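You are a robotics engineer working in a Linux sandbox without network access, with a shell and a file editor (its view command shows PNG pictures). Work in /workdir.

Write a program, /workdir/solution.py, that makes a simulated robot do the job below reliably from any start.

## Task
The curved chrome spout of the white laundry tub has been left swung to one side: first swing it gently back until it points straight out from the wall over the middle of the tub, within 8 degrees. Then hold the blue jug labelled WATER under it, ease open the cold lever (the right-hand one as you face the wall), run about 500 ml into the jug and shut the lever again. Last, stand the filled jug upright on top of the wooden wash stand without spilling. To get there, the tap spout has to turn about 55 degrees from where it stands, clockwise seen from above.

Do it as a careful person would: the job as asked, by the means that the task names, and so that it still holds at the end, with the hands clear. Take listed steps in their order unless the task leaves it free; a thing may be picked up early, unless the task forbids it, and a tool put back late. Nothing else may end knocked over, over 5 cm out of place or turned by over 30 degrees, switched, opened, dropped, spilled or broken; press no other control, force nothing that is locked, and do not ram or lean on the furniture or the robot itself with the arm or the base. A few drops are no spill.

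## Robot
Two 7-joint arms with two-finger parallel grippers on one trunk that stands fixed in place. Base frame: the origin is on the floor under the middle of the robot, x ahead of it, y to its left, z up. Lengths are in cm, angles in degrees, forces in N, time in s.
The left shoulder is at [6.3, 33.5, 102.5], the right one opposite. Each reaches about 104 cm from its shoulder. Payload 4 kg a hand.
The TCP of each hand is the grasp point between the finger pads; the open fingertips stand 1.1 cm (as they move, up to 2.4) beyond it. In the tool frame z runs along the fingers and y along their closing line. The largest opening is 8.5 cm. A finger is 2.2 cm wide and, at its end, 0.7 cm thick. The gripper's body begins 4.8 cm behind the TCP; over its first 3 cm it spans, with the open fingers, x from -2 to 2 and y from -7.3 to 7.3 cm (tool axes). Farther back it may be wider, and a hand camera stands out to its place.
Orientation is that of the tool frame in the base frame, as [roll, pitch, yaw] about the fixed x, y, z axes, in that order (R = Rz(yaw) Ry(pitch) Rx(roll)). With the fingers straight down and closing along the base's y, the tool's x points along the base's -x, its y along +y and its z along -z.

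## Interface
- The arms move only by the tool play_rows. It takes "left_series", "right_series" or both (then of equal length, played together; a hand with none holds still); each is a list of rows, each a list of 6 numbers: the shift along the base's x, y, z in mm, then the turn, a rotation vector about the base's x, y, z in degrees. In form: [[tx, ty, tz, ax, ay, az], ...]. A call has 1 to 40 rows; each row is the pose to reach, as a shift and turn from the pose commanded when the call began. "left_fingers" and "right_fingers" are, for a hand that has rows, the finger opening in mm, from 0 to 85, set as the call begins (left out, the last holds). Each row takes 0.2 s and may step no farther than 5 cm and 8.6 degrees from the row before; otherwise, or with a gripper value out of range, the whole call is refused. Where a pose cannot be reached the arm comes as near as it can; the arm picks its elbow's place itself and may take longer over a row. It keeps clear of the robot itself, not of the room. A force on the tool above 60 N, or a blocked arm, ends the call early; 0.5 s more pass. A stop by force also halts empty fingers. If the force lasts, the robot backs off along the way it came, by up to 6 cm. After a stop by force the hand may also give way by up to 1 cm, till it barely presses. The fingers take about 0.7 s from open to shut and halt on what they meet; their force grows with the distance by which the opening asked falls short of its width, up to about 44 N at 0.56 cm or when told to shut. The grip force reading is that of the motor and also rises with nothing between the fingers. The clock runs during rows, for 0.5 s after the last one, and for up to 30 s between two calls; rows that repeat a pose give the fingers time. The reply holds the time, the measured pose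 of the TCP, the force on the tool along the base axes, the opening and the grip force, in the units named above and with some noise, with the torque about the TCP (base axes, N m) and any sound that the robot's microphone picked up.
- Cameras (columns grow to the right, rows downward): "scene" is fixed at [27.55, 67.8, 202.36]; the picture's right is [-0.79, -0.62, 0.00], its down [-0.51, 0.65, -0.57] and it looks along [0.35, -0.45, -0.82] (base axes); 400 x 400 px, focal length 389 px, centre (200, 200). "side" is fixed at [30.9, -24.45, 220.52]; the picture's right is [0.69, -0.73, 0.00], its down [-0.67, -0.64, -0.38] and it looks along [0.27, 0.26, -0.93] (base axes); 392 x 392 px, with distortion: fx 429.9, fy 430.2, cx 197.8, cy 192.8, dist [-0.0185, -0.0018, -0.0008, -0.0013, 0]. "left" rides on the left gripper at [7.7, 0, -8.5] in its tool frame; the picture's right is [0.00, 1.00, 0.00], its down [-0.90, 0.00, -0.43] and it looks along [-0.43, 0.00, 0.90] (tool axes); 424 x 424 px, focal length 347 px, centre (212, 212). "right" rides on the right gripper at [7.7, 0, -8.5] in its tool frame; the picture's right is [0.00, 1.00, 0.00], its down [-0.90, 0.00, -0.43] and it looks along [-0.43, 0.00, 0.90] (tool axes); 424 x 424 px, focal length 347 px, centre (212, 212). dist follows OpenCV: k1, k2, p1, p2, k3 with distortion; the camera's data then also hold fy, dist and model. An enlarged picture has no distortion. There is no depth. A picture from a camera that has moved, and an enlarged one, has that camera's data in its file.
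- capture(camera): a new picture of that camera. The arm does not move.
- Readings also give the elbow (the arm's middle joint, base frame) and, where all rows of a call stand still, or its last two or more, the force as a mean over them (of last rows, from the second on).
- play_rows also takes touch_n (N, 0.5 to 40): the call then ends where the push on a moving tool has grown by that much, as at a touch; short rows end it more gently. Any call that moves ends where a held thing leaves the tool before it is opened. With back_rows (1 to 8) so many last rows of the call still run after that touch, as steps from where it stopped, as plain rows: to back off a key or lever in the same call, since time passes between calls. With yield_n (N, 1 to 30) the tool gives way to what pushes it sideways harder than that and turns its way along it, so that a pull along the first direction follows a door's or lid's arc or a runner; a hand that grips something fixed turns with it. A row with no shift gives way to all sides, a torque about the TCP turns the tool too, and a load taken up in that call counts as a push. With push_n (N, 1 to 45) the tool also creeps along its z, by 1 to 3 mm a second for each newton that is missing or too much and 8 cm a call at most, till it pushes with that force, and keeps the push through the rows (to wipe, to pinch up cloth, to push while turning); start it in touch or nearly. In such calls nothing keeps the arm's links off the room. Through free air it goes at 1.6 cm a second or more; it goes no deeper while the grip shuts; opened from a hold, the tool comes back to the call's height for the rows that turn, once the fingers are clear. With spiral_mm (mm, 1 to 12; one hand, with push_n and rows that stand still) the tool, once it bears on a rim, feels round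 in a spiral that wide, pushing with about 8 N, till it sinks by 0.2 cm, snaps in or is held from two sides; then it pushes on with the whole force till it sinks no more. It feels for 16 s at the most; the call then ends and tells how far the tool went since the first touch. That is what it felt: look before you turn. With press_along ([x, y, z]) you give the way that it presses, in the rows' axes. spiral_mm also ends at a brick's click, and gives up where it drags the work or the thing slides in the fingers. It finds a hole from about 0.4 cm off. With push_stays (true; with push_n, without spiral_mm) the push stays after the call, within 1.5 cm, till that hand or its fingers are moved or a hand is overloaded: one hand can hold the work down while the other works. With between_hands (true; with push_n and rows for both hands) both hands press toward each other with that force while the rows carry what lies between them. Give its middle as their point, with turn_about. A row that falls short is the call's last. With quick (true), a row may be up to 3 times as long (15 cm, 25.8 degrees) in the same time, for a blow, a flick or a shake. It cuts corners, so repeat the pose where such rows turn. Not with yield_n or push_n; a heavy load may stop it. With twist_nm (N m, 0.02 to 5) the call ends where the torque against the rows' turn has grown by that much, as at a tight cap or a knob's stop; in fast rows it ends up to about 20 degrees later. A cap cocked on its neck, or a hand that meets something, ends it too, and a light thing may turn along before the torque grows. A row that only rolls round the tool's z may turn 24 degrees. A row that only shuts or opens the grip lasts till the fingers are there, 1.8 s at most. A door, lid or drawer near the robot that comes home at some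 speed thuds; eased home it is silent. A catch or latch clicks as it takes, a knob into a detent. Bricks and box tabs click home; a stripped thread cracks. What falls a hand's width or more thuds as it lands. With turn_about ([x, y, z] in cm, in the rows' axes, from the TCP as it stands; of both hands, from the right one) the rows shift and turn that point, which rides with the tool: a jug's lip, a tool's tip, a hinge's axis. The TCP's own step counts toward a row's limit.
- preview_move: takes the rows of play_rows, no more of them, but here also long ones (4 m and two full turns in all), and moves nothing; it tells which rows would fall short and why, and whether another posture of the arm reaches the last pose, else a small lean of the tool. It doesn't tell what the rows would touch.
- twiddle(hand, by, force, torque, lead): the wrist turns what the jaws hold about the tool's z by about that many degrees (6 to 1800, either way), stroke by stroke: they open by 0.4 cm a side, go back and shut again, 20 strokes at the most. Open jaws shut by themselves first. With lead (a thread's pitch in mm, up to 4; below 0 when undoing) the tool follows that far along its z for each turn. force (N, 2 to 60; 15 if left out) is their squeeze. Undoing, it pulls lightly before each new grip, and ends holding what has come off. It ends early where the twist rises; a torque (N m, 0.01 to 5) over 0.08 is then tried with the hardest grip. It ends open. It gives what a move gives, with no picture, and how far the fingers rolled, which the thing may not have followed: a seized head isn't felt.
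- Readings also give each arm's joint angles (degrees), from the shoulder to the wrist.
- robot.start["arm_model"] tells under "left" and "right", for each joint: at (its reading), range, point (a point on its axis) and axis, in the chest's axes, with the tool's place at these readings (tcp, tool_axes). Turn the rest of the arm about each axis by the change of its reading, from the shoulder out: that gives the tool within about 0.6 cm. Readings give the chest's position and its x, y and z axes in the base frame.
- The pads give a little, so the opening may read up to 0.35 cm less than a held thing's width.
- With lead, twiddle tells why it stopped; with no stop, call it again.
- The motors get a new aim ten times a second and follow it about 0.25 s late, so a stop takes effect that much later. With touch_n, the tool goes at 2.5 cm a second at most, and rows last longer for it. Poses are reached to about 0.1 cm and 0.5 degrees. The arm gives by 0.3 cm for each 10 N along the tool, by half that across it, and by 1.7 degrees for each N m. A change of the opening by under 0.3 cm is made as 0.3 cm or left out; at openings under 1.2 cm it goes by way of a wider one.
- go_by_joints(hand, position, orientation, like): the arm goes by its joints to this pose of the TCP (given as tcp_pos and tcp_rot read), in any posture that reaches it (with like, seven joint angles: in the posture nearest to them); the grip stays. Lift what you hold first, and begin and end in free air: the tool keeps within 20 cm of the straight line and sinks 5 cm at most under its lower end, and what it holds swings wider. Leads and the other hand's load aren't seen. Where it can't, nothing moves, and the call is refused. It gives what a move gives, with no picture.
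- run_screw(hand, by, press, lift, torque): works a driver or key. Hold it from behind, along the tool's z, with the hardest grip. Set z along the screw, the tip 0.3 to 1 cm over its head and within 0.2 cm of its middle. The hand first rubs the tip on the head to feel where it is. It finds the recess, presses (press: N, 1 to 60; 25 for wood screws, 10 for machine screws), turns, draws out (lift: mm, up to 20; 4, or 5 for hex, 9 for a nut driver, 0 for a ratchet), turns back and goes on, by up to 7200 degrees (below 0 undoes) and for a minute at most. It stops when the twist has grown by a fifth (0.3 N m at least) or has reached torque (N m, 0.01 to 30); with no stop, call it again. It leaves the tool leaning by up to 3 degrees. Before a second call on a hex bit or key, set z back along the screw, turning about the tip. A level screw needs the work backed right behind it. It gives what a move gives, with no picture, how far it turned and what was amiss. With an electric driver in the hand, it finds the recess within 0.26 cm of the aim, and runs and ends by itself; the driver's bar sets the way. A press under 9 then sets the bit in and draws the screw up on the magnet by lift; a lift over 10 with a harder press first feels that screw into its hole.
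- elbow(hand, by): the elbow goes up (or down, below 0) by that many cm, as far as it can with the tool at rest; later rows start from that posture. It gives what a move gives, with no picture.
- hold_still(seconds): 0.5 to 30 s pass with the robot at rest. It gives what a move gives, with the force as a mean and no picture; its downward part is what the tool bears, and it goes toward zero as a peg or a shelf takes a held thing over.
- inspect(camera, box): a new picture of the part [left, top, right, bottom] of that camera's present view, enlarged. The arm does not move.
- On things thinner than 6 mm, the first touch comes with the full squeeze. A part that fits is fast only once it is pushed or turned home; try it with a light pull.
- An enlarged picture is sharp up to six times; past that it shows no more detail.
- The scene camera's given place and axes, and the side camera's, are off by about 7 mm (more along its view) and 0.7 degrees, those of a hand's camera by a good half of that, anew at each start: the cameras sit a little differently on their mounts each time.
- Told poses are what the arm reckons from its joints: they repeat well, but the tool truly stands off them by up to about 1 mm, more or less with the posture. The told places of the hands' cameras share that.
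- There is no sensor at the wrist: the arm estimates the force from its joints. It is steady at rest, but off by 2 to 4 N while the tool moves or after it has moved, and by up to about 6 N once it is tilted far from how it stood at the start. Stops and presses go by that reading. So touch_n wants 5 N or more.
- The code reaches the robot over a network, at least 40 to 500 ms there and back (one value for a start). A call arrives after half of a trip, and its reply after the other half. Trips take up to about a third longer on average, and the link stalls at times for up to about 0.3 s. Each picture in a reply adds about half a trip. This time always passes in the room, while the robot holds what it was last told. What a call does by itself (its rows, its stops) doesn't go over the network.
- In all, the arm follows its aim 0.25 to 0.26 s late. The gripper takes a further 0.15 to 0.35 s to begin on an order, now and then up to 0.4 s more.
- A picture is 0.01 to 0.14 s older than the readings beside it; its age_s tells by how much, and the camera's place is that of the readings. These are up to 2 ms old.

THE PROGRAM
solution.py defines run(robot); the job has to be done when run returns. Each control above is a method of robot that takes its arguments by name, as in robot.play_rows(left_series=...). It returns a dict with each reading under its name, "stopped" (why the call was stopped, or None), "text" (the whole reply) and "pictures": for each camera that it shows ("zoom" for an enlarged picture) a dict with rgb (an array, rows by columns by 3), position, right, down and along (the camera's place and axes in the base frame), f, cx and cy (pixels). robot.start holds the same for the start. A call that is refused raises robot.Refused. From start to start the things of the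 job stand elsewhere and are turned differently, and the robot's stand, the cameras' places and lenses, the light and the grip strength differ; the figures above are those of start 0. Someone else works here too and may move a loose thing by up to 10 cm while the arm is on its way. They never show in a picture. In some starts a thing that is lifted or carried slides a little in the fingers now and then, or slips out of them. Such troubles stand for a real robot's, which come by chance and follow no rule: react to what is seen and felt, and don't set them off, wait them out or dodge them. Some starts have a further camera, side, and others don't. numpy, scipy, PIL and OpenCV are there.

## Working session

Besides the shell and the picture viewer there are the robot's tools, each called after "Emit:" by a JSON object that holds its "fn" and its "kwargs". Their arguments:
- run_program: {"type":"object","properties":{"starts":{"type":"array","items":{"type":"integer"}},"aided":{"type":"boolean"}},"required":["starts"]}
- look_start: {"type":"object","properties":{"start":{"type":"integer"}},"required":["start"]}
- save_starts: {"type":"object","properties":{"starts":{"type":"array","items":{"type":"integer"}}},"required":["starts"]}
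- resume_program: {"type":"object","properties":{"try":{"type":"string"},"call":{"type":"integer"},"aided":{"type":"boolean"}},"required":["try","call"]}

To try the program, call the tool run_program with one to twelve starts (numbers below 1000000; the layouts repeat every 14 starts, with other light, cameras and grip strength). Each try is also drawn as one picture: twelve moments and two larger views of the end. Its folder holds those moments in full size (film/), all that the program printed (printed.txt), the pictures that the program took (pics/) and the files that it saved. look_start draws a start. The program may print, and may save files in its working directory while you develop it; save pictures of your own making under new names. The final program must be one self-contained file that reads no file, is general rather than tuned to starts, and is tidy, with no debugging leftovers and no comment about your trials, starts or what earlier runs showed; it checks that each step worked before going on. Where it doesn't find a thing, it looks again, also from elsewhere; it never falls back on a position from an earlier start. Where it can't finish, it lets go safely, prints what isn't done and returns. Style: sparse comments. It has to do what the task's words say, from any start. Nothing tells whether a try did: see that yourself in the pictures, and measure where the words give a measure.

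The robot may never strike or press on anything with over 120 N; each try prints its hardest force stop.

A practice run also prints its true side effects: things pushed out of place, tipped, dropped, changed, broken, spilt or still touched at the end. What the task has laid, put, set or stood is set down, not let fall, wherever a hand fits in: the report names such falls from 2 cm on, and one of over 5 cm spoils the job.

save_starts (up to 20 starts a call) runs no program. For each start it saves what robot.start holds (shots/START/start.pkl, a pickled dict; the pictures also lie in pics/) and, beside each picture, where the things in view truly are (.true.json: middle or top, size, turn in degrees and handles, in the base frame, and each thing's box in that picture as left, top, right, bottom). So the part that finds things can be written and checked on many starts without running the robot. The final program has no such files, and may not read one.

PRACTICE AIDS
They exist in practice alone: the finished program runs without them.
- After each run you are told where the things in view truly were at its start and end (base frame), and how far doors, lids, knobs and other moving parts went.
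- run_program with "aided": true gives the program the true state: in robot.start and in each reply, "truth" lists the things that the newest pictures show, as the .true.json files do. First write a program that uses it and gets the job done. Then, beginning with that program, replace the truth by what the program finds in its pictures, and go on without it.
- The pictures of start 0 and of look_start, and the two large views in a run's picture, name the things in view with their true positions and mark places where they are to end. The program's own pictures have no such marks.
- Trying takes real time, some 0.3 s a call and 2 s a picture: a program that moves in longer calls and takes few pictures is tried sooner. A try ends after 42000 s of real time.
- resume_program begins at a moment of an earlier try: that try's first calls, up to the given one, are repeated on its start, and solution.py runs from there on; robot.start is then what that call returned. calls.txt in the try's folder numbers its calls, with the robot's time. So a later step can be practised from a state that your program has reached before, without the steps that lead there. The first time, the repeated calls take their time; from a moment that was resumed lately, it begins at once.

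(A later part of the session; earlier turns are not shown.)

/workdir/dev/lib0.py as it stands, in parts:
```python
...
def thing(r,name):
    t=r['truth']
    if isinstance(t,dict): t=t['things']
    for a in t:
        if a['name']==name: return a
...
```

View /workdir/v/m.png

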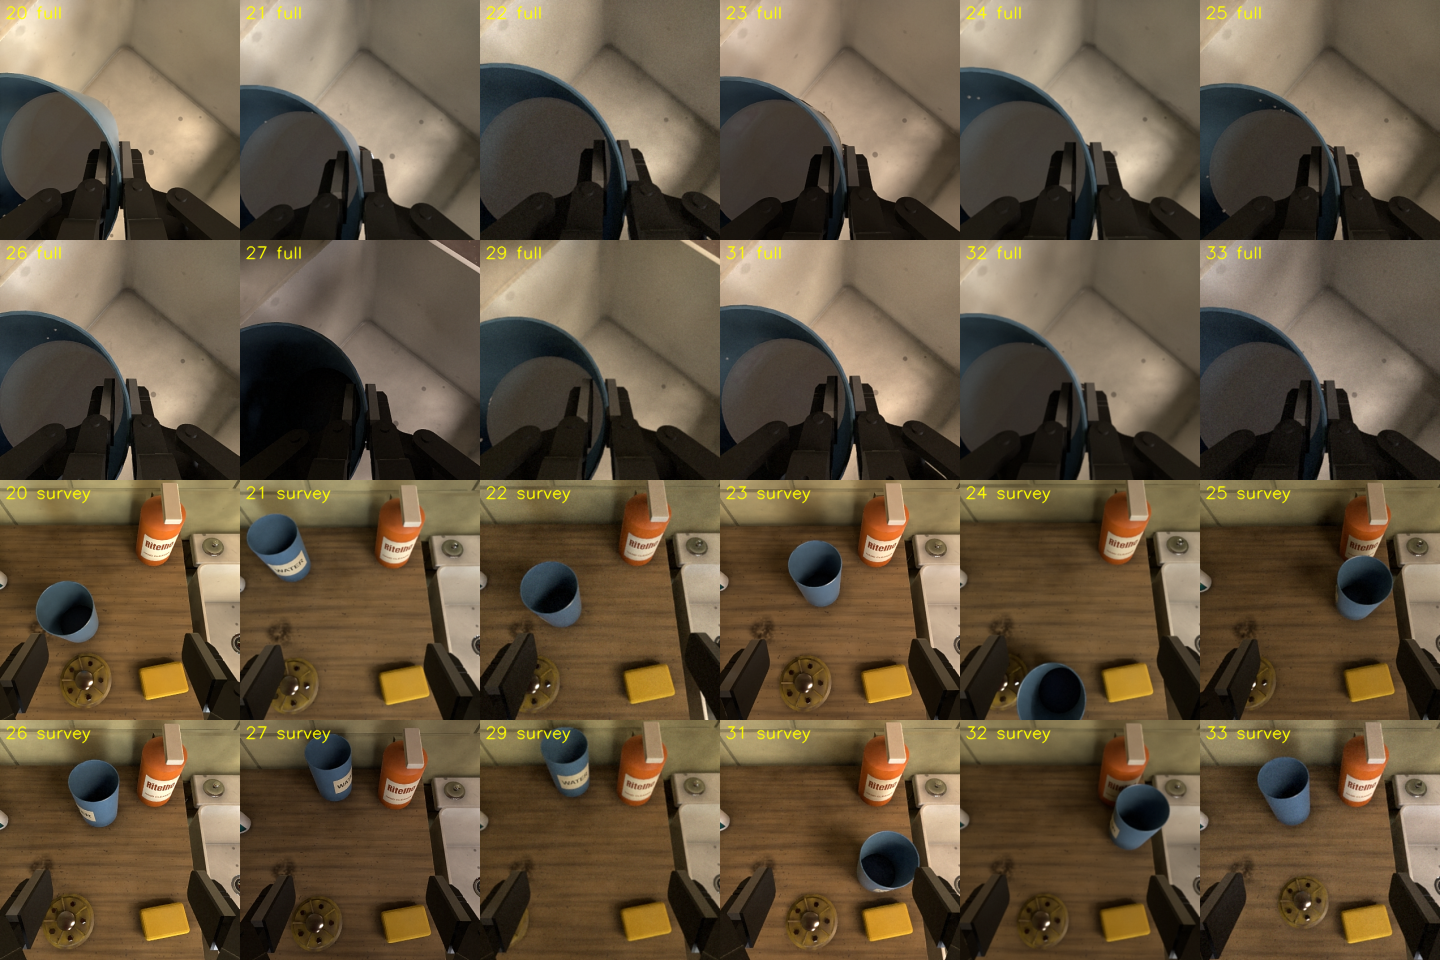

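```bash
cd /workdir; ls; ls dev runs; cat dev/lib0.py; cat dev/e6.py
```

```text
dev
pics
runs
shots
solution.py
start0
v
dev:
e1.py
e2.py
e3.py
e4.py
e5.py
e6.py
lib0.py
m2.py
mont.py
summ.py
t1.py
t2.py
t3.py

runs:
002_start0
003_start0
004_start0
005_start8
006_start8
006_start9
007_start8
008_start8
009_start20
009_start21
009_start22
009_start23
009_start24
009_start25
009_start26
009_start27
009_start29
009_start31
009_start32
009_start33
import numpy as np, pickle
from scipy.spatial.transform import Rotation as Rot

def rpy(a): return Rot.from_euler('xyz', a, degrees=True).as_matrix()
def unit(v): v=np.asarray(v,float); return v/np.linalg.norm(v)
def frame(z, xhint):
    z=unit(z); x=np.asarray(xhint,float); x=unit(x-z*(x@z)); return np.column_stack([x,np.cross(z,x),z])
def heading(yaw, down):
    y,d=np.radians([yaw,down]); return np.array([np.cos(y)*np.cos(d),np.sin(y)*np.cos(d),-np.sin(d)])
def toolR(yaw, down, roll=0):
    return frame(heading(yaw,down),heading(yaw,down-90))@Rot.from_euler('z',roll,degrees=True).as_matrix()
def proj(pic,P):
    d=np.atleast_2d(P)-pic['position']; z=d@pic['along']
    return np.stack([pic['cx']+pic['f']*(d@pic['right'])/z, pic['cy']+pic['f']*(d@pic['down'])/z],-1)
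def thing(r,name):
    t=r['truth']
    if isinstance(t,dict): t=t['things']
    for a in t:
        if a['name']==name: return a
class Bot:
    def __init__(s,robot):
        s.r=robot; s.last=dict(robot.start); s.pics={}; s.cmd={h:s.pose(h) for h in ('left','right')}
    def upd(s,r): s.last.update(r); return r
    def pose(s,h): return np.array(s.last[h+'_tcp_pos'],float), rpy(s.last[h+'_tcp_rot'])
    def rows(s,h,way,step=4,turn=7):
        p,R=s.cmd[h]; out=[]
        for q,S in way:
            q=np.asarray(q,float); rv=Rot.from_matrix(S@R.T).as_rotvec()
            n=int(max(1,np.ceil(np.linalg.norm(q-p)/step),np.ceil(np.degrees(np.linalg.norm(rv))/turn)))
            out+=[(p+(q-p)*k/n, Rot.from_rotvec(rv*k/n).as_matrix()@R) for k in range(1,n+1)]
            p,R=q,S
        return out
    def go(s,h,way,step=4,turn=7,fingers=None,**kw):
        poses=s.rows(h,way,step,turn)
        for i in range(0,len(poses),40):
            p,R=s.cmd[h]
            a={h+'_series':[[*map(float,(q-p)*10),*map(float,Rot.from_matrix(S@R.T).as_rotvec(degrees=True))] for q,S in poses[i:i+40]]}
            if fingers is not None: a[h+'_fingers']=fingers
            r=s.upd(s.r.play_rows(**a,**kw))
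            s.cmd[h]=poses[i:i+40][-1]
            if r['stopped'] or 'out of reach' in r['text']: s.cmd[h]=s.pose(h); print(extra(r)); break
        print('go',h,'t',r['time'],r[h+'_tcp_pos'],'want',np.round(way[-1][0],1),'F',r[h+'_force'],'T',r[h+'_torque'],'open',r[h+'_opening'],r[h+'_grasp_force'],'J',r[h+'_joint angles'],r[h+'_elbow'],extra(r))
        return r
    def cap(s,cam,name):
        r=s.r.capture(camera=cam); s.pics[name]=r['pictures'][cam]; return s.pics[name]
    def zoom(s,cam,pic,P,half,name):
        u,v=proj(pic,P)[0]; h=half*pic['f']/((P-pic['position'])@pic['along']); H,W=pic['rgb'].shape[:2]
        h=min(h,W/2); u=np.clip(u,h,W-h); v=np.clip(v,h,H-h)
        r=s.r.inspect(camera=cam,box=[int(u-h),int(v-h),int(u+h),int(v+h)]); s.pics[name]=r['pictures']['zoom']; return s.pics[name]
    def save(s): pickle.dump(s.pics,open('pics.pkl','wb'))

class Kin:
    def __init__(s,start,h):
        m=start['arm_model'][h]; C=np.array(start['chest axes']).T; c=np.array(start['chest position'])
        s.at=np.array(m['at']); s.rng=np.array(m['range']); s.pt=np.array(m['point'])@C.T+c
        s.ax=np.array([unit(a) for a in np.array(m['axis'])@C.T]); s.tcp=C@m['tcp']+c; s.R=Rot.from_matrix(C@np.array(m['tool_axes']).T).as_matrix()
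    def fk(s,q):
        R=np.eye(3); t=np.zeros(3); pts=[]; axs=[]
        Ms=Rot.from_rotvec(s.ax*np.radians(q-s.at)[:,None]).as_matrix()
        for p,a,M in zip(s.pt,s.ax,Ms):
            pts.append(R@p+t); axs.append(R@a); t=t+R@(p-M@p); R=R@M
        return R@s.tcp+t,R@s.R,np.array(pts),np.array(axs)
    def ik(s,p,R,q0,rest=None,it=60):
        q=np.array(q0,float); rest=q.copy() if rest is None else np.array(rest,float)
        for k in range(it):
            x,S,pts,axs=s.fk(q)
            e=np.r_[p-x,30*Rot.from_matrix(R@S.T).as_rotvec()]
            J=np.vstack([np.cross(axs,x-pts).T,30*axs.T])
            Ji=J.T@np.linalg.inv(J@J.T+4*np.eye(6))
            d=np.degrees(Ji@e)+(0.3*(np.eye(7)-Ji@J)@((rest-q)*[0,0,1,0,0,0,0]) if k<it-15 else 0)
            q=np.clip(q+d*min(1,20/max(abs(d).max(),1e-9)),s.rng[:,0],s.rng[:,1])
        return q,np.linalg.norm(e)
def euler(R): return [float(a) for a in Rot.from_matrix(R).as_euler('xyz',degrees=True)]
def jgo(b,h,p,R,q0):
    k=Kin(b.r.start,h); q,e=k.ik(np.array(p,float),R,q0)
    r=b.upd(b.r.go_by_joints(hand=h,position=[float(a) for a in p],orientation=euler(R),like=[float(a) for a in q]))
    b.cmd[h]=np.array(p,float),R
    print('jgo',h,r['time'],q.round(),round(e,2),r[h+'_joint angles'],r[h+'_tcp_pos'],r['stopped'])

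def extra(r): return [l for l in r['text'].split('\n') if not l.startswith(('left_','right_','chest','time')) and 'joints allow' not in l]
def lever_pose(P,a):
    M=Rot.from_euler('y',-a,degrees=True).as_matrix()
    rod=M@unit([0,-1,8.]); hub=np.array([P[0],P[1]-6.39,91.0])
    R=frame(heading(47,8),rod)
    return hub+7*rod-0.5*R[:,2],R
def run(robot):
    b=Bot(robot); log={}
    def cap(cam,name):
        r=robot.capture(camera=cam); b.pics[name]=dict(r['pictures'][cam],truth=r['truth'],cam=cam,tcp=b.pose('left')); return b.pics[name]
    def jug(pic): return np.array(thing(pic,'water jug')['centre'])
    for c in robot.start['pictures']: b.pics['start_'+c]=dict(robot.start['pictures'][c],truth=robot.start['truth'],cam=c)
    scene=robot.start['pictures']['scene']
    P=np.array(thing(robot.start,'tap spout')['pivot']); P[2]=0
    jgo(b,'left',[45,38,124],toolR(5,40),[0,0,0,90,0,45,0])
    jgo(b,'right',[45,-25,124],toolR(10,40),[0,0,0,90,0,45,0])
    cap('left','l0'); cap('right','r0'); cap('scene','s0')
    A=(P+[-33,-2,117],toolR(0,10)); B=(P+[-30,-22,117],toolR(30,10))
    b.go('right',[A]); b.zoom('right',cap('right','A'),P+[0,0,94],12,'Az')
    b.go('right',[B]); b.zoom('right',cap('right','B'),P+[0,0,94],12,'Bz')
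    def sp(a):
        R=toolR(10+a*.3,15); return P-19*heading(a,0)+[0,0,111.5]-.5*R[:,2],R
    p,R=sp(55)
    b.go('right',[(p-8*R[:,2],R)],fingers=60); b.go('right',[(p,R)],step=1.5)
    b.go('right',[(p,R)],fingers=29)
    b.go('right',[sp(x) for x in np.linspace(55,-1,30)])
    p,R=sp(-1); b.go('right',[(p,R)],fingers=85); b.go('right',[(p-8*R[:,2],R),A]); cap('right','A2')
    q,S=lever_pose(P,0)
    b.go('right',[(q-20*S[:,2]+[-4,-4,8],S),(q-8*S[:,2],S)]); b.zoom('right',cap('right','L'),P+[0,-5,94],8,'Lz')
    b.go('left',[(P+[-36,52,128],toolR(0,45))]); J=jug(cap('left','survey'))
    b.zoom('scene',scene,P+[-22,55,90],32,'sstand')
    tilt,depth=(50,1.1) if J[0]-P[0]>-5 else (60,2)
    hd=-15 if J[0]-P[0]>-14 else 10
    R=toolR(hd,tilt)
    b.go('left',[(np.r_[J[:2],116]-6*heading(hd,0),R)]); J=jug(cap('left','look'))
    for i in range(3):
        g=np.r_[J[:2],104-depth]+5.1*heading(hd-90,0)
        b.go('left',[(g+[0,0,7],R)],fingers=32); J2=jug(cap('left','hover'))
        if np.linalg.norm(J2-J)<.5: break
        J=J2
    b.go('left',[(g,R)],step=1,touch_n=10); cap('left','pre')
    b.go('left',[(g,R)],fingers=0); cap('left','held')
    b.go('left',[(g+[0,0,3],R)],step=1); print(jug(cap('left','lifted')))
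    v=g+[0,0,5.5]; v[0]=min(v[0],P[0]-26)
    b.go('left',[(v,R)],step=1.5)
    hd=-50; R=toolR(hd,tilt); f=P+[-19,0,96]+6.3*heading(hd-90,0)-1.2*heading(hd,0); st=f+[-6,12,0]
    b.go('left',[(np.r_[st[:2],v[2]],R),(st,R),(f,R)],step=2,turn=4)
    print(thing(cap('left','f0'),'water jug')); b.zoom('scene',scene,P+[-19,0,102],17,'fs')
    b.go('right',[(q,S)],step=1,fingers=35); b.go('right',[(q,S)],fingers=0)
    W=[]
    def w(s=1):
        r=robot.hold_still(seconds=s); W.append((r['time'],*r['left_mean force'],*r['left_torque'],r['left_tcp_pos'][2],r['left_opening'])); return -r['left_mean force'][2]/.00981
    w(); w0=w()
    b.go('right',[lever_pose(P,a) for a in np.linspace(0,30,13)[1:]]); x=0
    for i in range(40):
        x0=x; x=w()-w0
        if x+(x-x0)*1.4>500: break
    b.go('right',[lever_pose(P,a) for a in np.linspace(30,0,13)[1:]]); print('lever',thing(robot.capture(camera='right'),'cold tap')['now'])
    b.go('right',[lever_pose(P,a) for a in (-1.5,-3,-4,-5)]); print('lever',thing(robot.capture(camera='right'),'cold tap')['now'])
    w(); print('ml',w()-w0, np.diff([-a[3]/.00981 for a in W]).round())
    print(thing(cap('left','full'),'water jug'))
    b.go('right',[(q,S)],fingers=35); b.go('right',[(q,S)],fingers=35); b.go('right',[(q-8*S[:,2],S)],step=1.5); b.go('right',[(q-8*S[:,2],S)],fingers=85);  b.zoom('right',cap('right','L2'),P+[0,-5,94],8,'L2z')
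    b.go('left',[(st,R),(np.r_[st[:2],v[2]],R)],step=1.5); cap('left','back'); b.zoom('scene',scene,P+[-22,55,90],32,'sstand2')
    hd=0; R=toolR(hd,tilt); g=P+[-21,53,104-depth]+5.1*heading(hd-90,0)
    b.go('left',[(g+[-5,-10,5.5],R),(g+[0,0,5.5],R),(g+[0,0,3],R)],step=1.5,turn=3)
    b.go('left',[(g+[0,0,-.5],R)],step=.2,touch_n=9); print(thing(cap('left','down'),'water jug'))
    p=b.cmd['left'][0]
    b.go('left',[(p,R)],fingers=32); b.go('left',[(g+[0,0,8],R)],step=1.5)
    b.go('left',[(P+[-29,53,116],toolR(0,40))],fingers=85); cap('left','end')
    b.zoom('scene',scene,P+[-21,53,99],10,'send')
    b.save(); pickle.dump(W,open('w.pkl','wb'))
```

```bash
cd /workdir; cat dev/m2.py; cat dev/mont.py; cat runs/009_start21/log.txt | cut -c1-220 | head -60; python -c "
import pickle
p=pickle.load(open('runs/009_start21/pics.pkl','rb'))
import json
t=p['start_scene']['truth']
for a in (t['things'] if isinstance(t,dict) else t): print(json.dumps(a)[:400])
print({k:(v if k not in('rgb','truth') else None) for k,v in p['start_side'].items()})
"
```

```text
import sys,pickle,glob
sys.path.insert(0,'dev')
from mont import mont
run,cols,size=sys.argv[1],int(sys.argv[2]),int(sys.argv[3]); ims=[];ns=[]
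for a in sys.argv[4:]:
    s,k=a.split(':')
    for d in sorted(glob.glob(f'runs/{run}_start{s}')):
        p=pickle.load(open(d+'/pics.pkl','rb'))
        for kk in k.split(','): ims.append(p[kk]['rgb']); ns.append(d.split('start')[1]+' '+kk)
mont(ims,ns,'v/m.png',cols,size,1.3)
import sys,pickle,cv2,numpy as np
def mont(ims,names,out,cols=3,size=520,gain=1.0):
    L=[]
    for im,n in zip(ims,names):
        im=cv2.resize(np.clip(im*gain,0,255).astype(np.uint8),(size,size),interpolation=cv2.INTER_CUBIC if im.shape[0]<size else cv2.INTER_AREA)[:,:,::-1].copy()
        cv2.putText(im,str(n),(5,18),0,0.55,(0,255,255),1,cv2.LINE_AA); L.append(im)
    cols=min(cols,len(L))
    while len(L)%cols: L.append(np.zeros_like(L[0]))
    cv2.imwrite(out,np.vstack([np.hstack(L[i:i+cols]) for i in range(0,len(L),cols)]))
if __name__=='__main__':
    d=pickle.load(open(sys.argv[1]+'/pics.pkl','rb'))
    cols,size=int(sys.argv[2]),int(sys.argv[3])
    ks=sys.argv[4:] or list(d)
    print([(k,d[k]['rgb'].shape) for k in ks])
    mont([d[k]['rgb'] for k in ks],ks,'v/m.png',cols,size,1.3)
jgo left 7.8 [-10. -22.   1. 108.  -6.  45.   8.] 0.0 [-9.8, -22.0, 0.7, 107.7, -5.7, 44.6, 7.8] [44.97, 38.0, 124.01] None
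jgo right 16.3 [ 12. -21.  -1. 107.   2.  44.  -4.] 0.0 [10.0, -21.2, -1.9, 107.0, 1.3, 44.2, -2.6] [44.97, -25.0, 124.06] None
go right t 19.2 [50.24, -16.97, 117.01] want [ 50.2 -17.  117. ] F [0.7, 4.5, 0.5] T [-0.25, 0.17, -0.67] open 8.51 0.1 J [-58.8, -36.9, -69.0, 135.1, 3.4, -18.7, -37.9] [-8.09, -11.5, 135.81] []
go right t 22.2 [53.15, -37.02, 116.95] want [ 53.2 -37.  117. ] F [1.8, 3.7, 1.1] T [-0.24, 0.29, -0.49] open 8.51 0.1 J [-53.5, 8.1, -11.8, 125.7, 86.0, -68.7, -47.0] [9.01, -38.0, 144.2] []
go right t 24.3 [64.9, -34.18, 113.67] want [ 65.  -34.2 113.7] F [-0.5, 2.2, 0.5] T [-0.2, 0.09, -0.4] open 6.04 0.1 J [-38.7, 17.9, -17.6, 114.8, 75.3, -46.3, -45.9] [15.61, -41.4, 142.6] []
go right t 26.2 [71.92, -30.76, 111.63] want [ 71.9 -30.8 111.6] F [0.5, 1.7, 1.6] T [-0.18, 0.28, -0.25] open 6.04 0.2 J [-30.0, 26.1, -19.1, 107.0, 67.2, -38.2, -40.3] [21.61, -42.7, 140.3] []
go right t 27.7 [71.9, -30.78, 111.6] want [ 71.9 -30.8 111.6] F [0.4, 1.8, 1.6] T [-0.17, 0.28, -0.27] open 2.93 0.1 J [-30.0, 26.1, -19.1, 107.0, 67.1, -38.3, -40.2] [21.61, -42.7, 140.3] []
go right t 34.4 [63.7, -14.79, 111.63] want [ 63.7 -14.7 111.6] F [1.0, 0.1, 0.8] T [-0.19, 0.09, -0.27] open 2.93 0.5 J [18.4, 14.6, -7.5, 124.3, -26.9, -36.9, 19.8] [16.19, -30.19, 143.19] []
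go right t 36.3 [63.69, -14.77, 111.63] want [ 63.7 -14.7 111.6] F [0.8, 0.7, 0.6] T [-0.2, 0.1, -0.27] open 8.51 0.1 J [18.3, 14.6, -7.6, 124.3, -26.8, -36.9, 19.7] [16.19, -30.19, 143.19] []
go right t 38.1 [50.21, -17.01, 117.03] want [ 50.2 -17.  117. ] F [1.3, 3.1, -0.6] T [-0.15, -0.02, -0.54] open 8.51 0.0 J [31.6, -1.1, -17.1, 136.2, -65.6, -54.4, 40.7] [5.42, -34.0, 144.51] []
go right t 43.7 [77.45, -28.44, 99.11] want [ 77.5 -28.4  99.1] F [1.2, 2.6, 0.5] T [-0.26, 0.22, -0.26] open 8.51 0.1 J [-13.7, 53.3, 10.2, 87.6, 72.3, -75.3, -45.4] [38.72, -41.5, 127.49] []
go left t 45.3 [47.18, 37.0, 128.02] want [ 47.2  37.  128. ] F [-1.4, -2.6, -0.1] T [0.05, -0.34, 0.42] open 8.51 0.1 J [-6.6, -15.3, 3.4, 92.9, -7.5, 58.0, 11.6] [-5.09, 32.28, 143.09] []
go left t 48.3 [69.3, 56.84, 116.01] want [ 69.3  56.9 116. ] F [-1.2, -3.3, -1.2] T [0.25, -0.1, 0.29] open 8.51 0.0 J [-23.2, 36.8, 18.4, 41.7, -34.0, 83.3, 49.5] [29.1, 43.5, 135.99] []
go left t 50.4 [73.76, 50.33, 108.94] want [ 73.8  50.4 109. ] F [-1.1, -1.2, 0.5] T [0.1, 0.07, 0.06] open 3.15 0.1 J [-14.3, 37.6, 17.8, 53.3, -32.2, 69.2, 47.3] [30.9, 39.9, 135.7] []
go left t 54.1 [73.8, 50.36, 101.99] want [ 73.8  50.4 102. ] F [-0.3, -1.7, -0.5] T [0.2, -0.06, 0.24] open 3.15 0.1 J [-13.7, 39.0, 17.1, 63.7, -34.8, 58.7, 53.1] [31.7, 39.91, 135.11] []
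go left t 55.8 [73.81, 50.37, 102.06] want [ 73.8  50.4 102. ] F [0.0, -2.0, 0.4] T [0.27, -0.12, 0.24] open 0.8 26.8 J [-13.6, 38.9, 17.1, 63.8, -34.7, 58.6, 53.2] [31.69, 39.79, 135.09] []
go left t 57.3 [73.77, 50.38, 104.95] want [ 73.8  50.4 105. ] F [-1.2, -2.9, -2.8] T [0.1, -0.07, 0.43] open 0.8 26.8 J [-13.8, 38.2, 17.6, 59.7, -33.7, 63.1, 50.7] [31.3, 39.8, 135.39] []
[75.  54.9 99.8]
go left t 60.7 [57.19, 50.41, 107.48] want [ 57.2  50.4 107.5] F [0.1, -1.6, -2.3] T [0.02, 0.13, 0.24] open 0.8 26.9 J [-18.3, 16.4, 16.6, 89.8, -32.0, 57.5, 61.8] [17.3, 37.3, 142.8] []
go left t 70.4 [58.6, -18.13, 95.96] want [ 58.6 -18.1  96. ] F [-1.0, -0.8, -0.7] T [0.0, 0.02, -0.01] open 0.76 26.6 J [42.5, 42.5, 0.0, 67.5, -5.8, 40.3, 11.1] [27.29, 14.21, 133.49] []
{'name': 'water jug', 'centre': [62.2, -15.1, 90.9], 'size': [11.0, 10.7, 14.0], 'yaw': -100.0, 'tilt': 1, 'foot_top_z': [83.7, 98.0]}
go right t 73.3 [82.86, -22.57, 97.95] want [ 82.9 -22.6  98. ] F [1.4, 0.3, 1.4] T [-0.39, 0.24, -0.01] open 3.51 0.1 J [-8.0, 57.7, 7.9, 78.7, 68.7, -67.8, -48.5] [41.2, -38.5, 124.93] []
go right t 74.8 [82.89, -22.61, 97.99] want [ 82.9 -22.6  98. ] F [2.3, -0.1, 0.6] T [-0.27, -0.03, -0.04] open 1.27 25.7 J [-8.0, 57.7, 7.9, 78.8, 68.6, -67.8, -48.4] [41.2, -38.5, 124.93] []
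go right t 81.3 [79.6, -22.48, 97.17] want [ 79.4 -22.6  97.1] F [9.7, 3.5, 2.6] T [-0.1, 0.4, -0.04] open 1.27 26.7 J [-6.3, 56.0, 11.3, 86.9, 64.9, -72.7, -19.1] [40.69, -37.4, 125.94] []
go right t 103.2 [82.82, -22.33, 98.11] want [ 82.9 -22.6  98. ] F [-4.5, 5.0, 1.9] T [-0.9, -0.11, -0.76] open 1.31 27.0 J [-7.4, 57.0, 8.3, 79.5, 68.2, -67.2, -47.7] [41.0, -38.12, 125.3] []
lever 3.2
go right t 105.0 [83.21, -22.29, 98.13] want [ 83.5 -22.6  98. ] F [-7.9, 4.2, 3.1] T [-1.07, -0.22, -0.53] open 1.37 26.5 J [-7.7, 57.7, 7.7, 78.1, 68.6, -67.1, -51.2] [41.21, -38.31, 124.9] []
lever -0.0
ml 534.1488277268095 [ 0. 92. 34. 40. 37. 36. 40. 39. 41. 42. 40. 41. 58. -3.]
{'name': 'water jug', 'centre': [62.1, -15.2, 90.6], 'size': [11.0, 10.7, 14.0], 'yaw': -100.0, 'tilt': 3, 'foot_top_z': [83.3, 97.9]}
go right t 110.3 [82.89, -22.64, 97.99] want [ 82.9 -22.6  98. ] F [0.4, 1.6, 2.1] T [-0.29, 0.37, -0.29] open 3.48 0.1 J [-8.0, 57.6, 8.0, 78.7, 68.7, -67.8, -48.8] [41.2, -38.5, 124.88] []
go right t 111.2 [82.89, -22.64, 97.99] want [ 82.9 -22.6  98. ] F [0.4, 1.6, 2.0] T [-0.27, 0.37, -0.29] open 3.48 0.1 J [-8.0, 57.6, 8.0, 78.7, 68.7, -67.8, -48.8] [41.2, -38.5, 124.88] []
go right t 113.1 [77.53, -28.41, 99.15] want [ 77.5 -28.4  99.1] F [0.3, 2.0, -0.2] T [-0.01, 0.07, -0.25] open 3.48 0.0 J [-13.6, 53.2, 10.2, 87.6, 72.2, -75.1, -45.6] [38.68, -41.5, 127.6] []
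go right t 114.8 [77.49, -28.43, 99.13] want [ 77.5 -28.4  99.1] F [-0.6, 2.2, -0.8] T [-0.04, 0.04, -0.4] open 8.51 0.2 J [-13.6, 53.2, 10.2, 87.6, 72.3, -75.1, -45.7] [38.68, -41.5, 127.6] []
go left t 119.4 [52.58, -6.11, 107.47] want [ 52.6  -6.1 107.5] F [0.1, -1.4, -5.4] T [-0.02, 0.15, 0.02] open 0.76 26.8 J [34.8, 21.2, -2.3, 82.5, -8.0, 47.4, 17.2] [18.8, 24.82, 141.7] []
go left t 126.8 [62.2, 32.93, 105.02] want [ 62.2  32.9 105. ] F [0.5, -2.5, -5.4] T [-0.17, 0.07, 0.27] open 0.76 26.7 J [12.0, 15.6, 15.9, 95.8, -8.6, 39.4, 7.3] [17.29, 31.2, 143.0] []
["stopped in row 18 (left hand): the force on the tool changed by as much as was asked; the commanded pose now lies on the row's line, as far along as the tool got"]
go left t 131.3 [62.18, 32.93, 102.21] want [ 62.2  32.9 101.5] F [0.4, -3.4, -2.2] T [0.14, 0.25, 0.26] open 0.76 26.9 J [13.8, 17.5, 17.8, 98.6, -9.7, 35.5, 8.2] [18.6, 30.5, 142.59] ["stopped in row 18 (left hand): th
{'name': 'water jug', 'centre': [62.2, 37.7, 97.1], 'size': [11.0, 10.7, 14.0], 'yaw': -50.0, 'tilt': 1, 'foot_top_z': [90.0, 104.2]}
go left t 132.9 [62.2, 32.87, 102.15] want [ 62.2  32.9 102.2] F [-0.2, -3.0, 0.2] T [0.18, 0.07, 0.52] open 3.19 0.0 J [12.0, 17.0, 16.4, 99.8, -12.2, 33.7, 10.8] [18.3, 31.0, 142.71] []
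go left t 134.8 [62.19, 32.87, 109.95] want [ 62.2  32.9 110. ] F [0.0, -3.1, -1.2] T [0.3, 0.07, 0.12] open 3.19 0.1 J [13.2, 13.4, 17.8, 89.5, -8.6, 47.4, 7.2] [15.79, 31.29, 143.4] []
go left t 136.6 [54.18, 38.02, 115.98] want [ 54.2  38.  116. ] F [-1.2, -3.0, 0.2] T [0.22, 0.15, 0.33] open 8.51 0.0 J [10.7, -8.4, 19.9, 113.5, -13.2, 25.3, 20.1] [0.31, 34.71, 144.11] []
{"name": "tap spout", "centre": [78.7, -21.4, 113.0], "handles": [[72.3, -30.6, 109.3]], "moves": "turns", "axis": [0.0, 0.0, 1.0], "pivot": [83.2, -15.0, 95.0], "now": 55.0, "shut_open": [0.0, 60.0]}
{"name": "water jug", "centre": [75.1, 55.3, 97.0], "size": [11.0, 10.7, 14.0], "yaw": -65.0, "tilt": 0, "foot_top_z": [90.0, 104.0]}
{"name": "wash stand", "top": [61.0, 38.0, 90.0], "size": [36.0, 48.0], "yaw": -90.0}
{"name": "wash sponge", "centre": [44.0, 27.0, 91.8], "corners": [[41.9, 21.8, 92.3], [47.7, 22.8, 92.3], [46.1, 32.2, 92.3], [40.3, 31.1, 92.3]], "top_z": 93.5}
{"name": "hand cleaner pump", "centre": [76.1, 27.0, 110.6], "moves": "slides", "axis": [0.0, 0.0, -1.0], "now": -0.0, "shut_open": [0.0, 2.2]}
{'position': array([ 27.95,  -3.8 , 204.77]), 'right': array([ 0.2849, -0.9586,  0.    ]), 'down': array([-0.8937, -0.2656, -0.3616]), 'along': array([ 0.3467,  0.103 , -0.9323]), 'f': 305.9, 'cx': 197.8, 'cy': 192.8, 'fy': 306.1, 'dist': array([-0.0185, -0.0018, -0.0008, -0.0013,  0.    ]), 'model': 'radial', 'age_s': 0.091, 'rgb': None, 'truth': None, 'cam': 'side'}
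```

```bash
cd /workdir; python dev/m2.py 009 4 400 '21:start_scene,start_side,l0,r0,A,Az,B,Bz,L,Lz,A2,f0'
```

```text
(no output)
```

View /workdir/v/m.png

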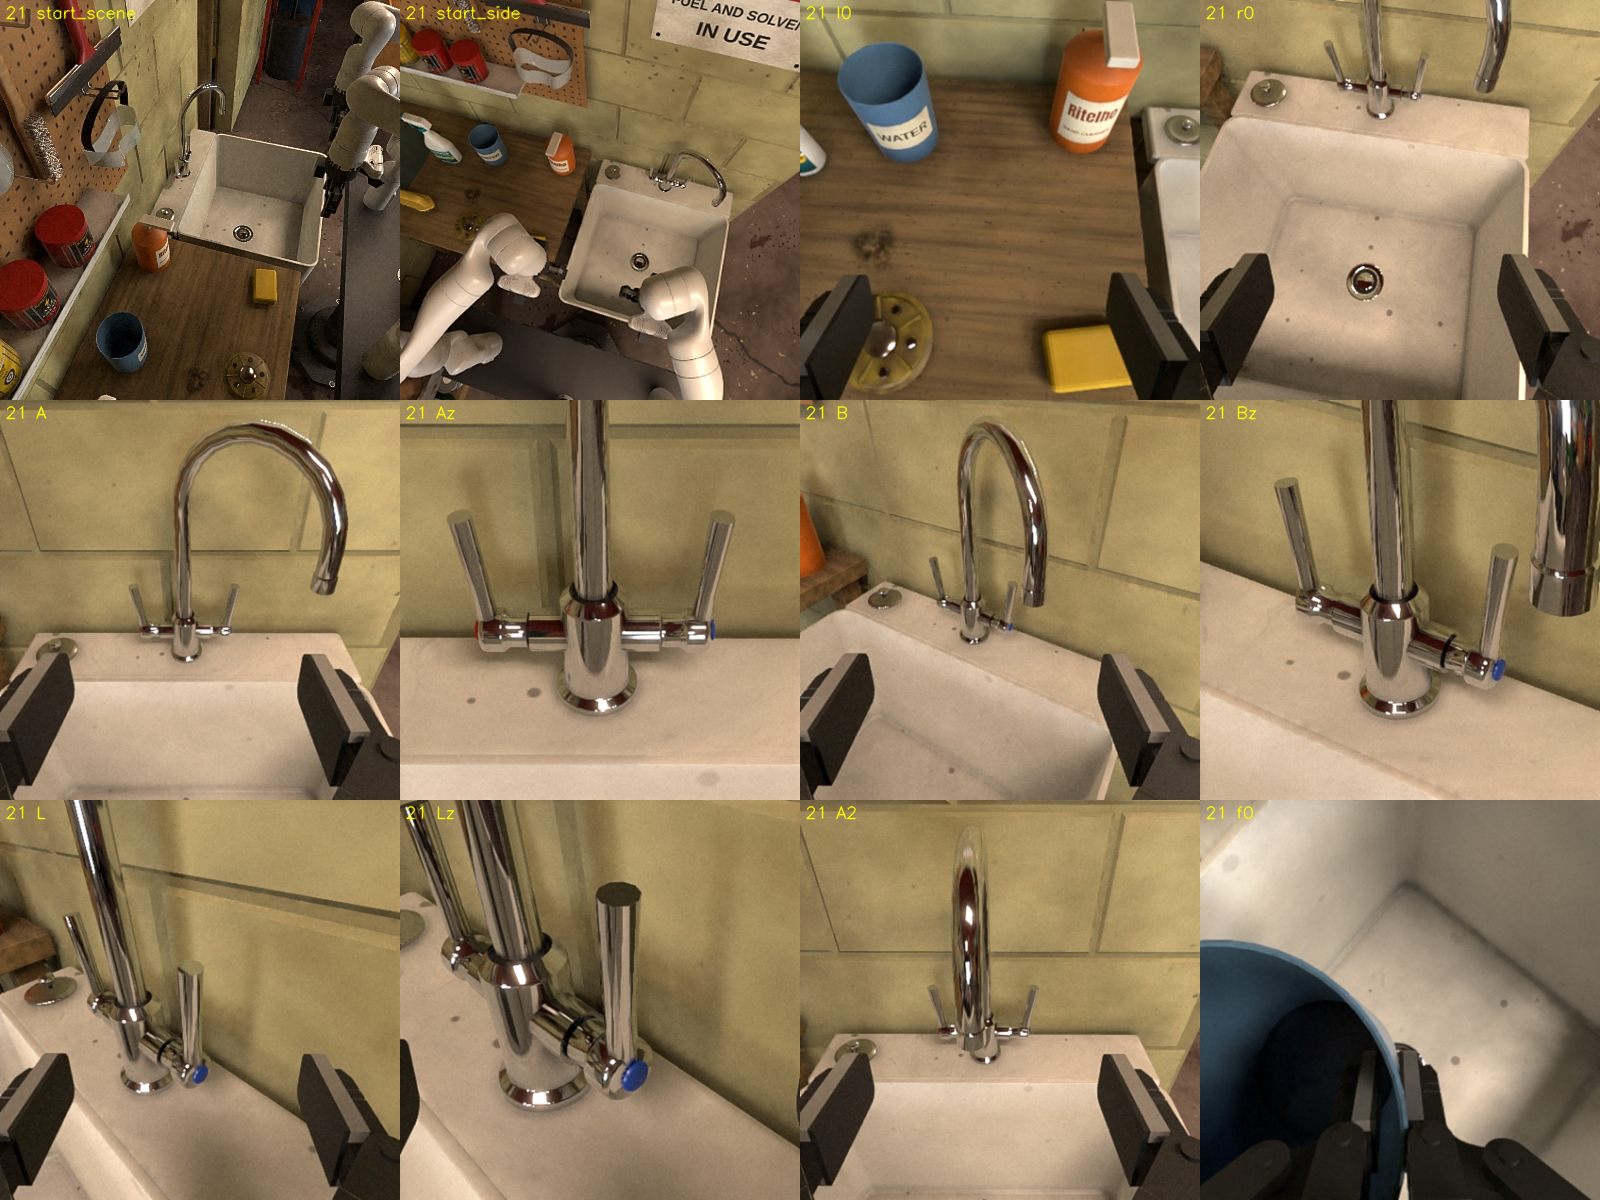

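```bash
cd /workdir; python dev/m2.py 009 6 300 '*:start_scene' '*:r0'; python -c "
import pickle,glob,numpy as np,sys
sys.path.insert(0,'dev')
from lib0 import thing
for d in sorted(glob.glob('runs/009*')):
    p=pickle.load(open(d+'/pics.pkl','rb')); s=p['start_scene']
    print(d[-2:],thing(s,'tap spout')['pivot'],s['position'],s['along'],s['f'],s['rgb'].shape,'start_side' in p, p['r0']['f'], p['l0']['f'],p['l0']['rgb'].shape, 'dist' in p['l0'], 'dist' in s)
"
```

```text
20 [93.2, -15.0, 95.0] [ 23.59  89.44 165.83] [ 0.483  -0.6816 -0.5496] 410.3 (400, 400, 3) True 347.4 347.4 (424, 424, 3) False False
21 [83.2, -15.0, 95.0] [ 49.75  77.14 188.16] [ 0.1775 -0.6111 -0.7714] 356.1 (400, 400, 3) True 347.4 347.4 (424, 424, 3) False False
22 [88.2, -15.0, 95.0] [ 29.84  69.99 192.47] [ 0.3666 -0.5337 -0.7621] 402.2 (400, 400, 3) True 347.4 347.4 (424, 424, 3) False False
23 [83.2, -15.0, 95.0] [  4.61  87.6  211.46] [ 0.4267 -0.5348 -0.7293] 521.8 (400, 400, 3) True 347.4 347.4 (424, 424, 3) False False
24 [83.2, -10.0, 95.0] [ 43.48  91.73 184.61] [ 0.0866 -0.6879 -0.7206] 372.8 (400, 400, 3) True 347.4 347.4 (424, 424, 3) False False
25 [88.2, -15.0, 95.0] [ 52.88  78.33 191.03] [ 0.1322 -0.6228 -0.7711] 370.1 (400, 400, 3) True 347.4 347.4 (424, 424, 3) False False
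26 [88.2, -15.0, 95.0] [ 72.18  72.36 192.36] [-0.1197 -0.5766 -0.8082] 365.2 (400, 400, 3) True 347.4 347.4 (424, 424, 3) False False
27 [78.2, -15.0, 95.0] [ 47.36  85.04 180.76] [ 0.1698 -0.6851 -0.7084] 371.3 (400, 400, 3) True 347.4 347.4 (424, 424, 3) False False
29 [83.2, -15.0, 95.0] [ 22.93  53.23 200.48] [ 0.3781 -0.3914 -0.8389] 364.3 (400, 400, 3) True 347.4 347.4 (424, 424, 3) False False
31 [83.2, -10.0, 95.0] [ 48.38  99.94 219.05] [ 0.0914 -0.6037 -0.7919] 472.5 (400, 400, 3) True 347.4 347.4 (424, 424, 3) False False
32 [93.2, -15.0, 95.0] [ 71.94  84.94 183.26] [-0.0637 -0.6566 -0.7516] 337.9 (400, 400, 3) True 347.4 347.4 (424, 424, 3) False False
33 [83.2, -15.0, 95.0] [ 41.25  88.17 175.69] [ 0.2546 -0.7158 -0.6503] 401.2 (400, 400, 3) True 347.4 347.4 (424, 424, 3) False False
```

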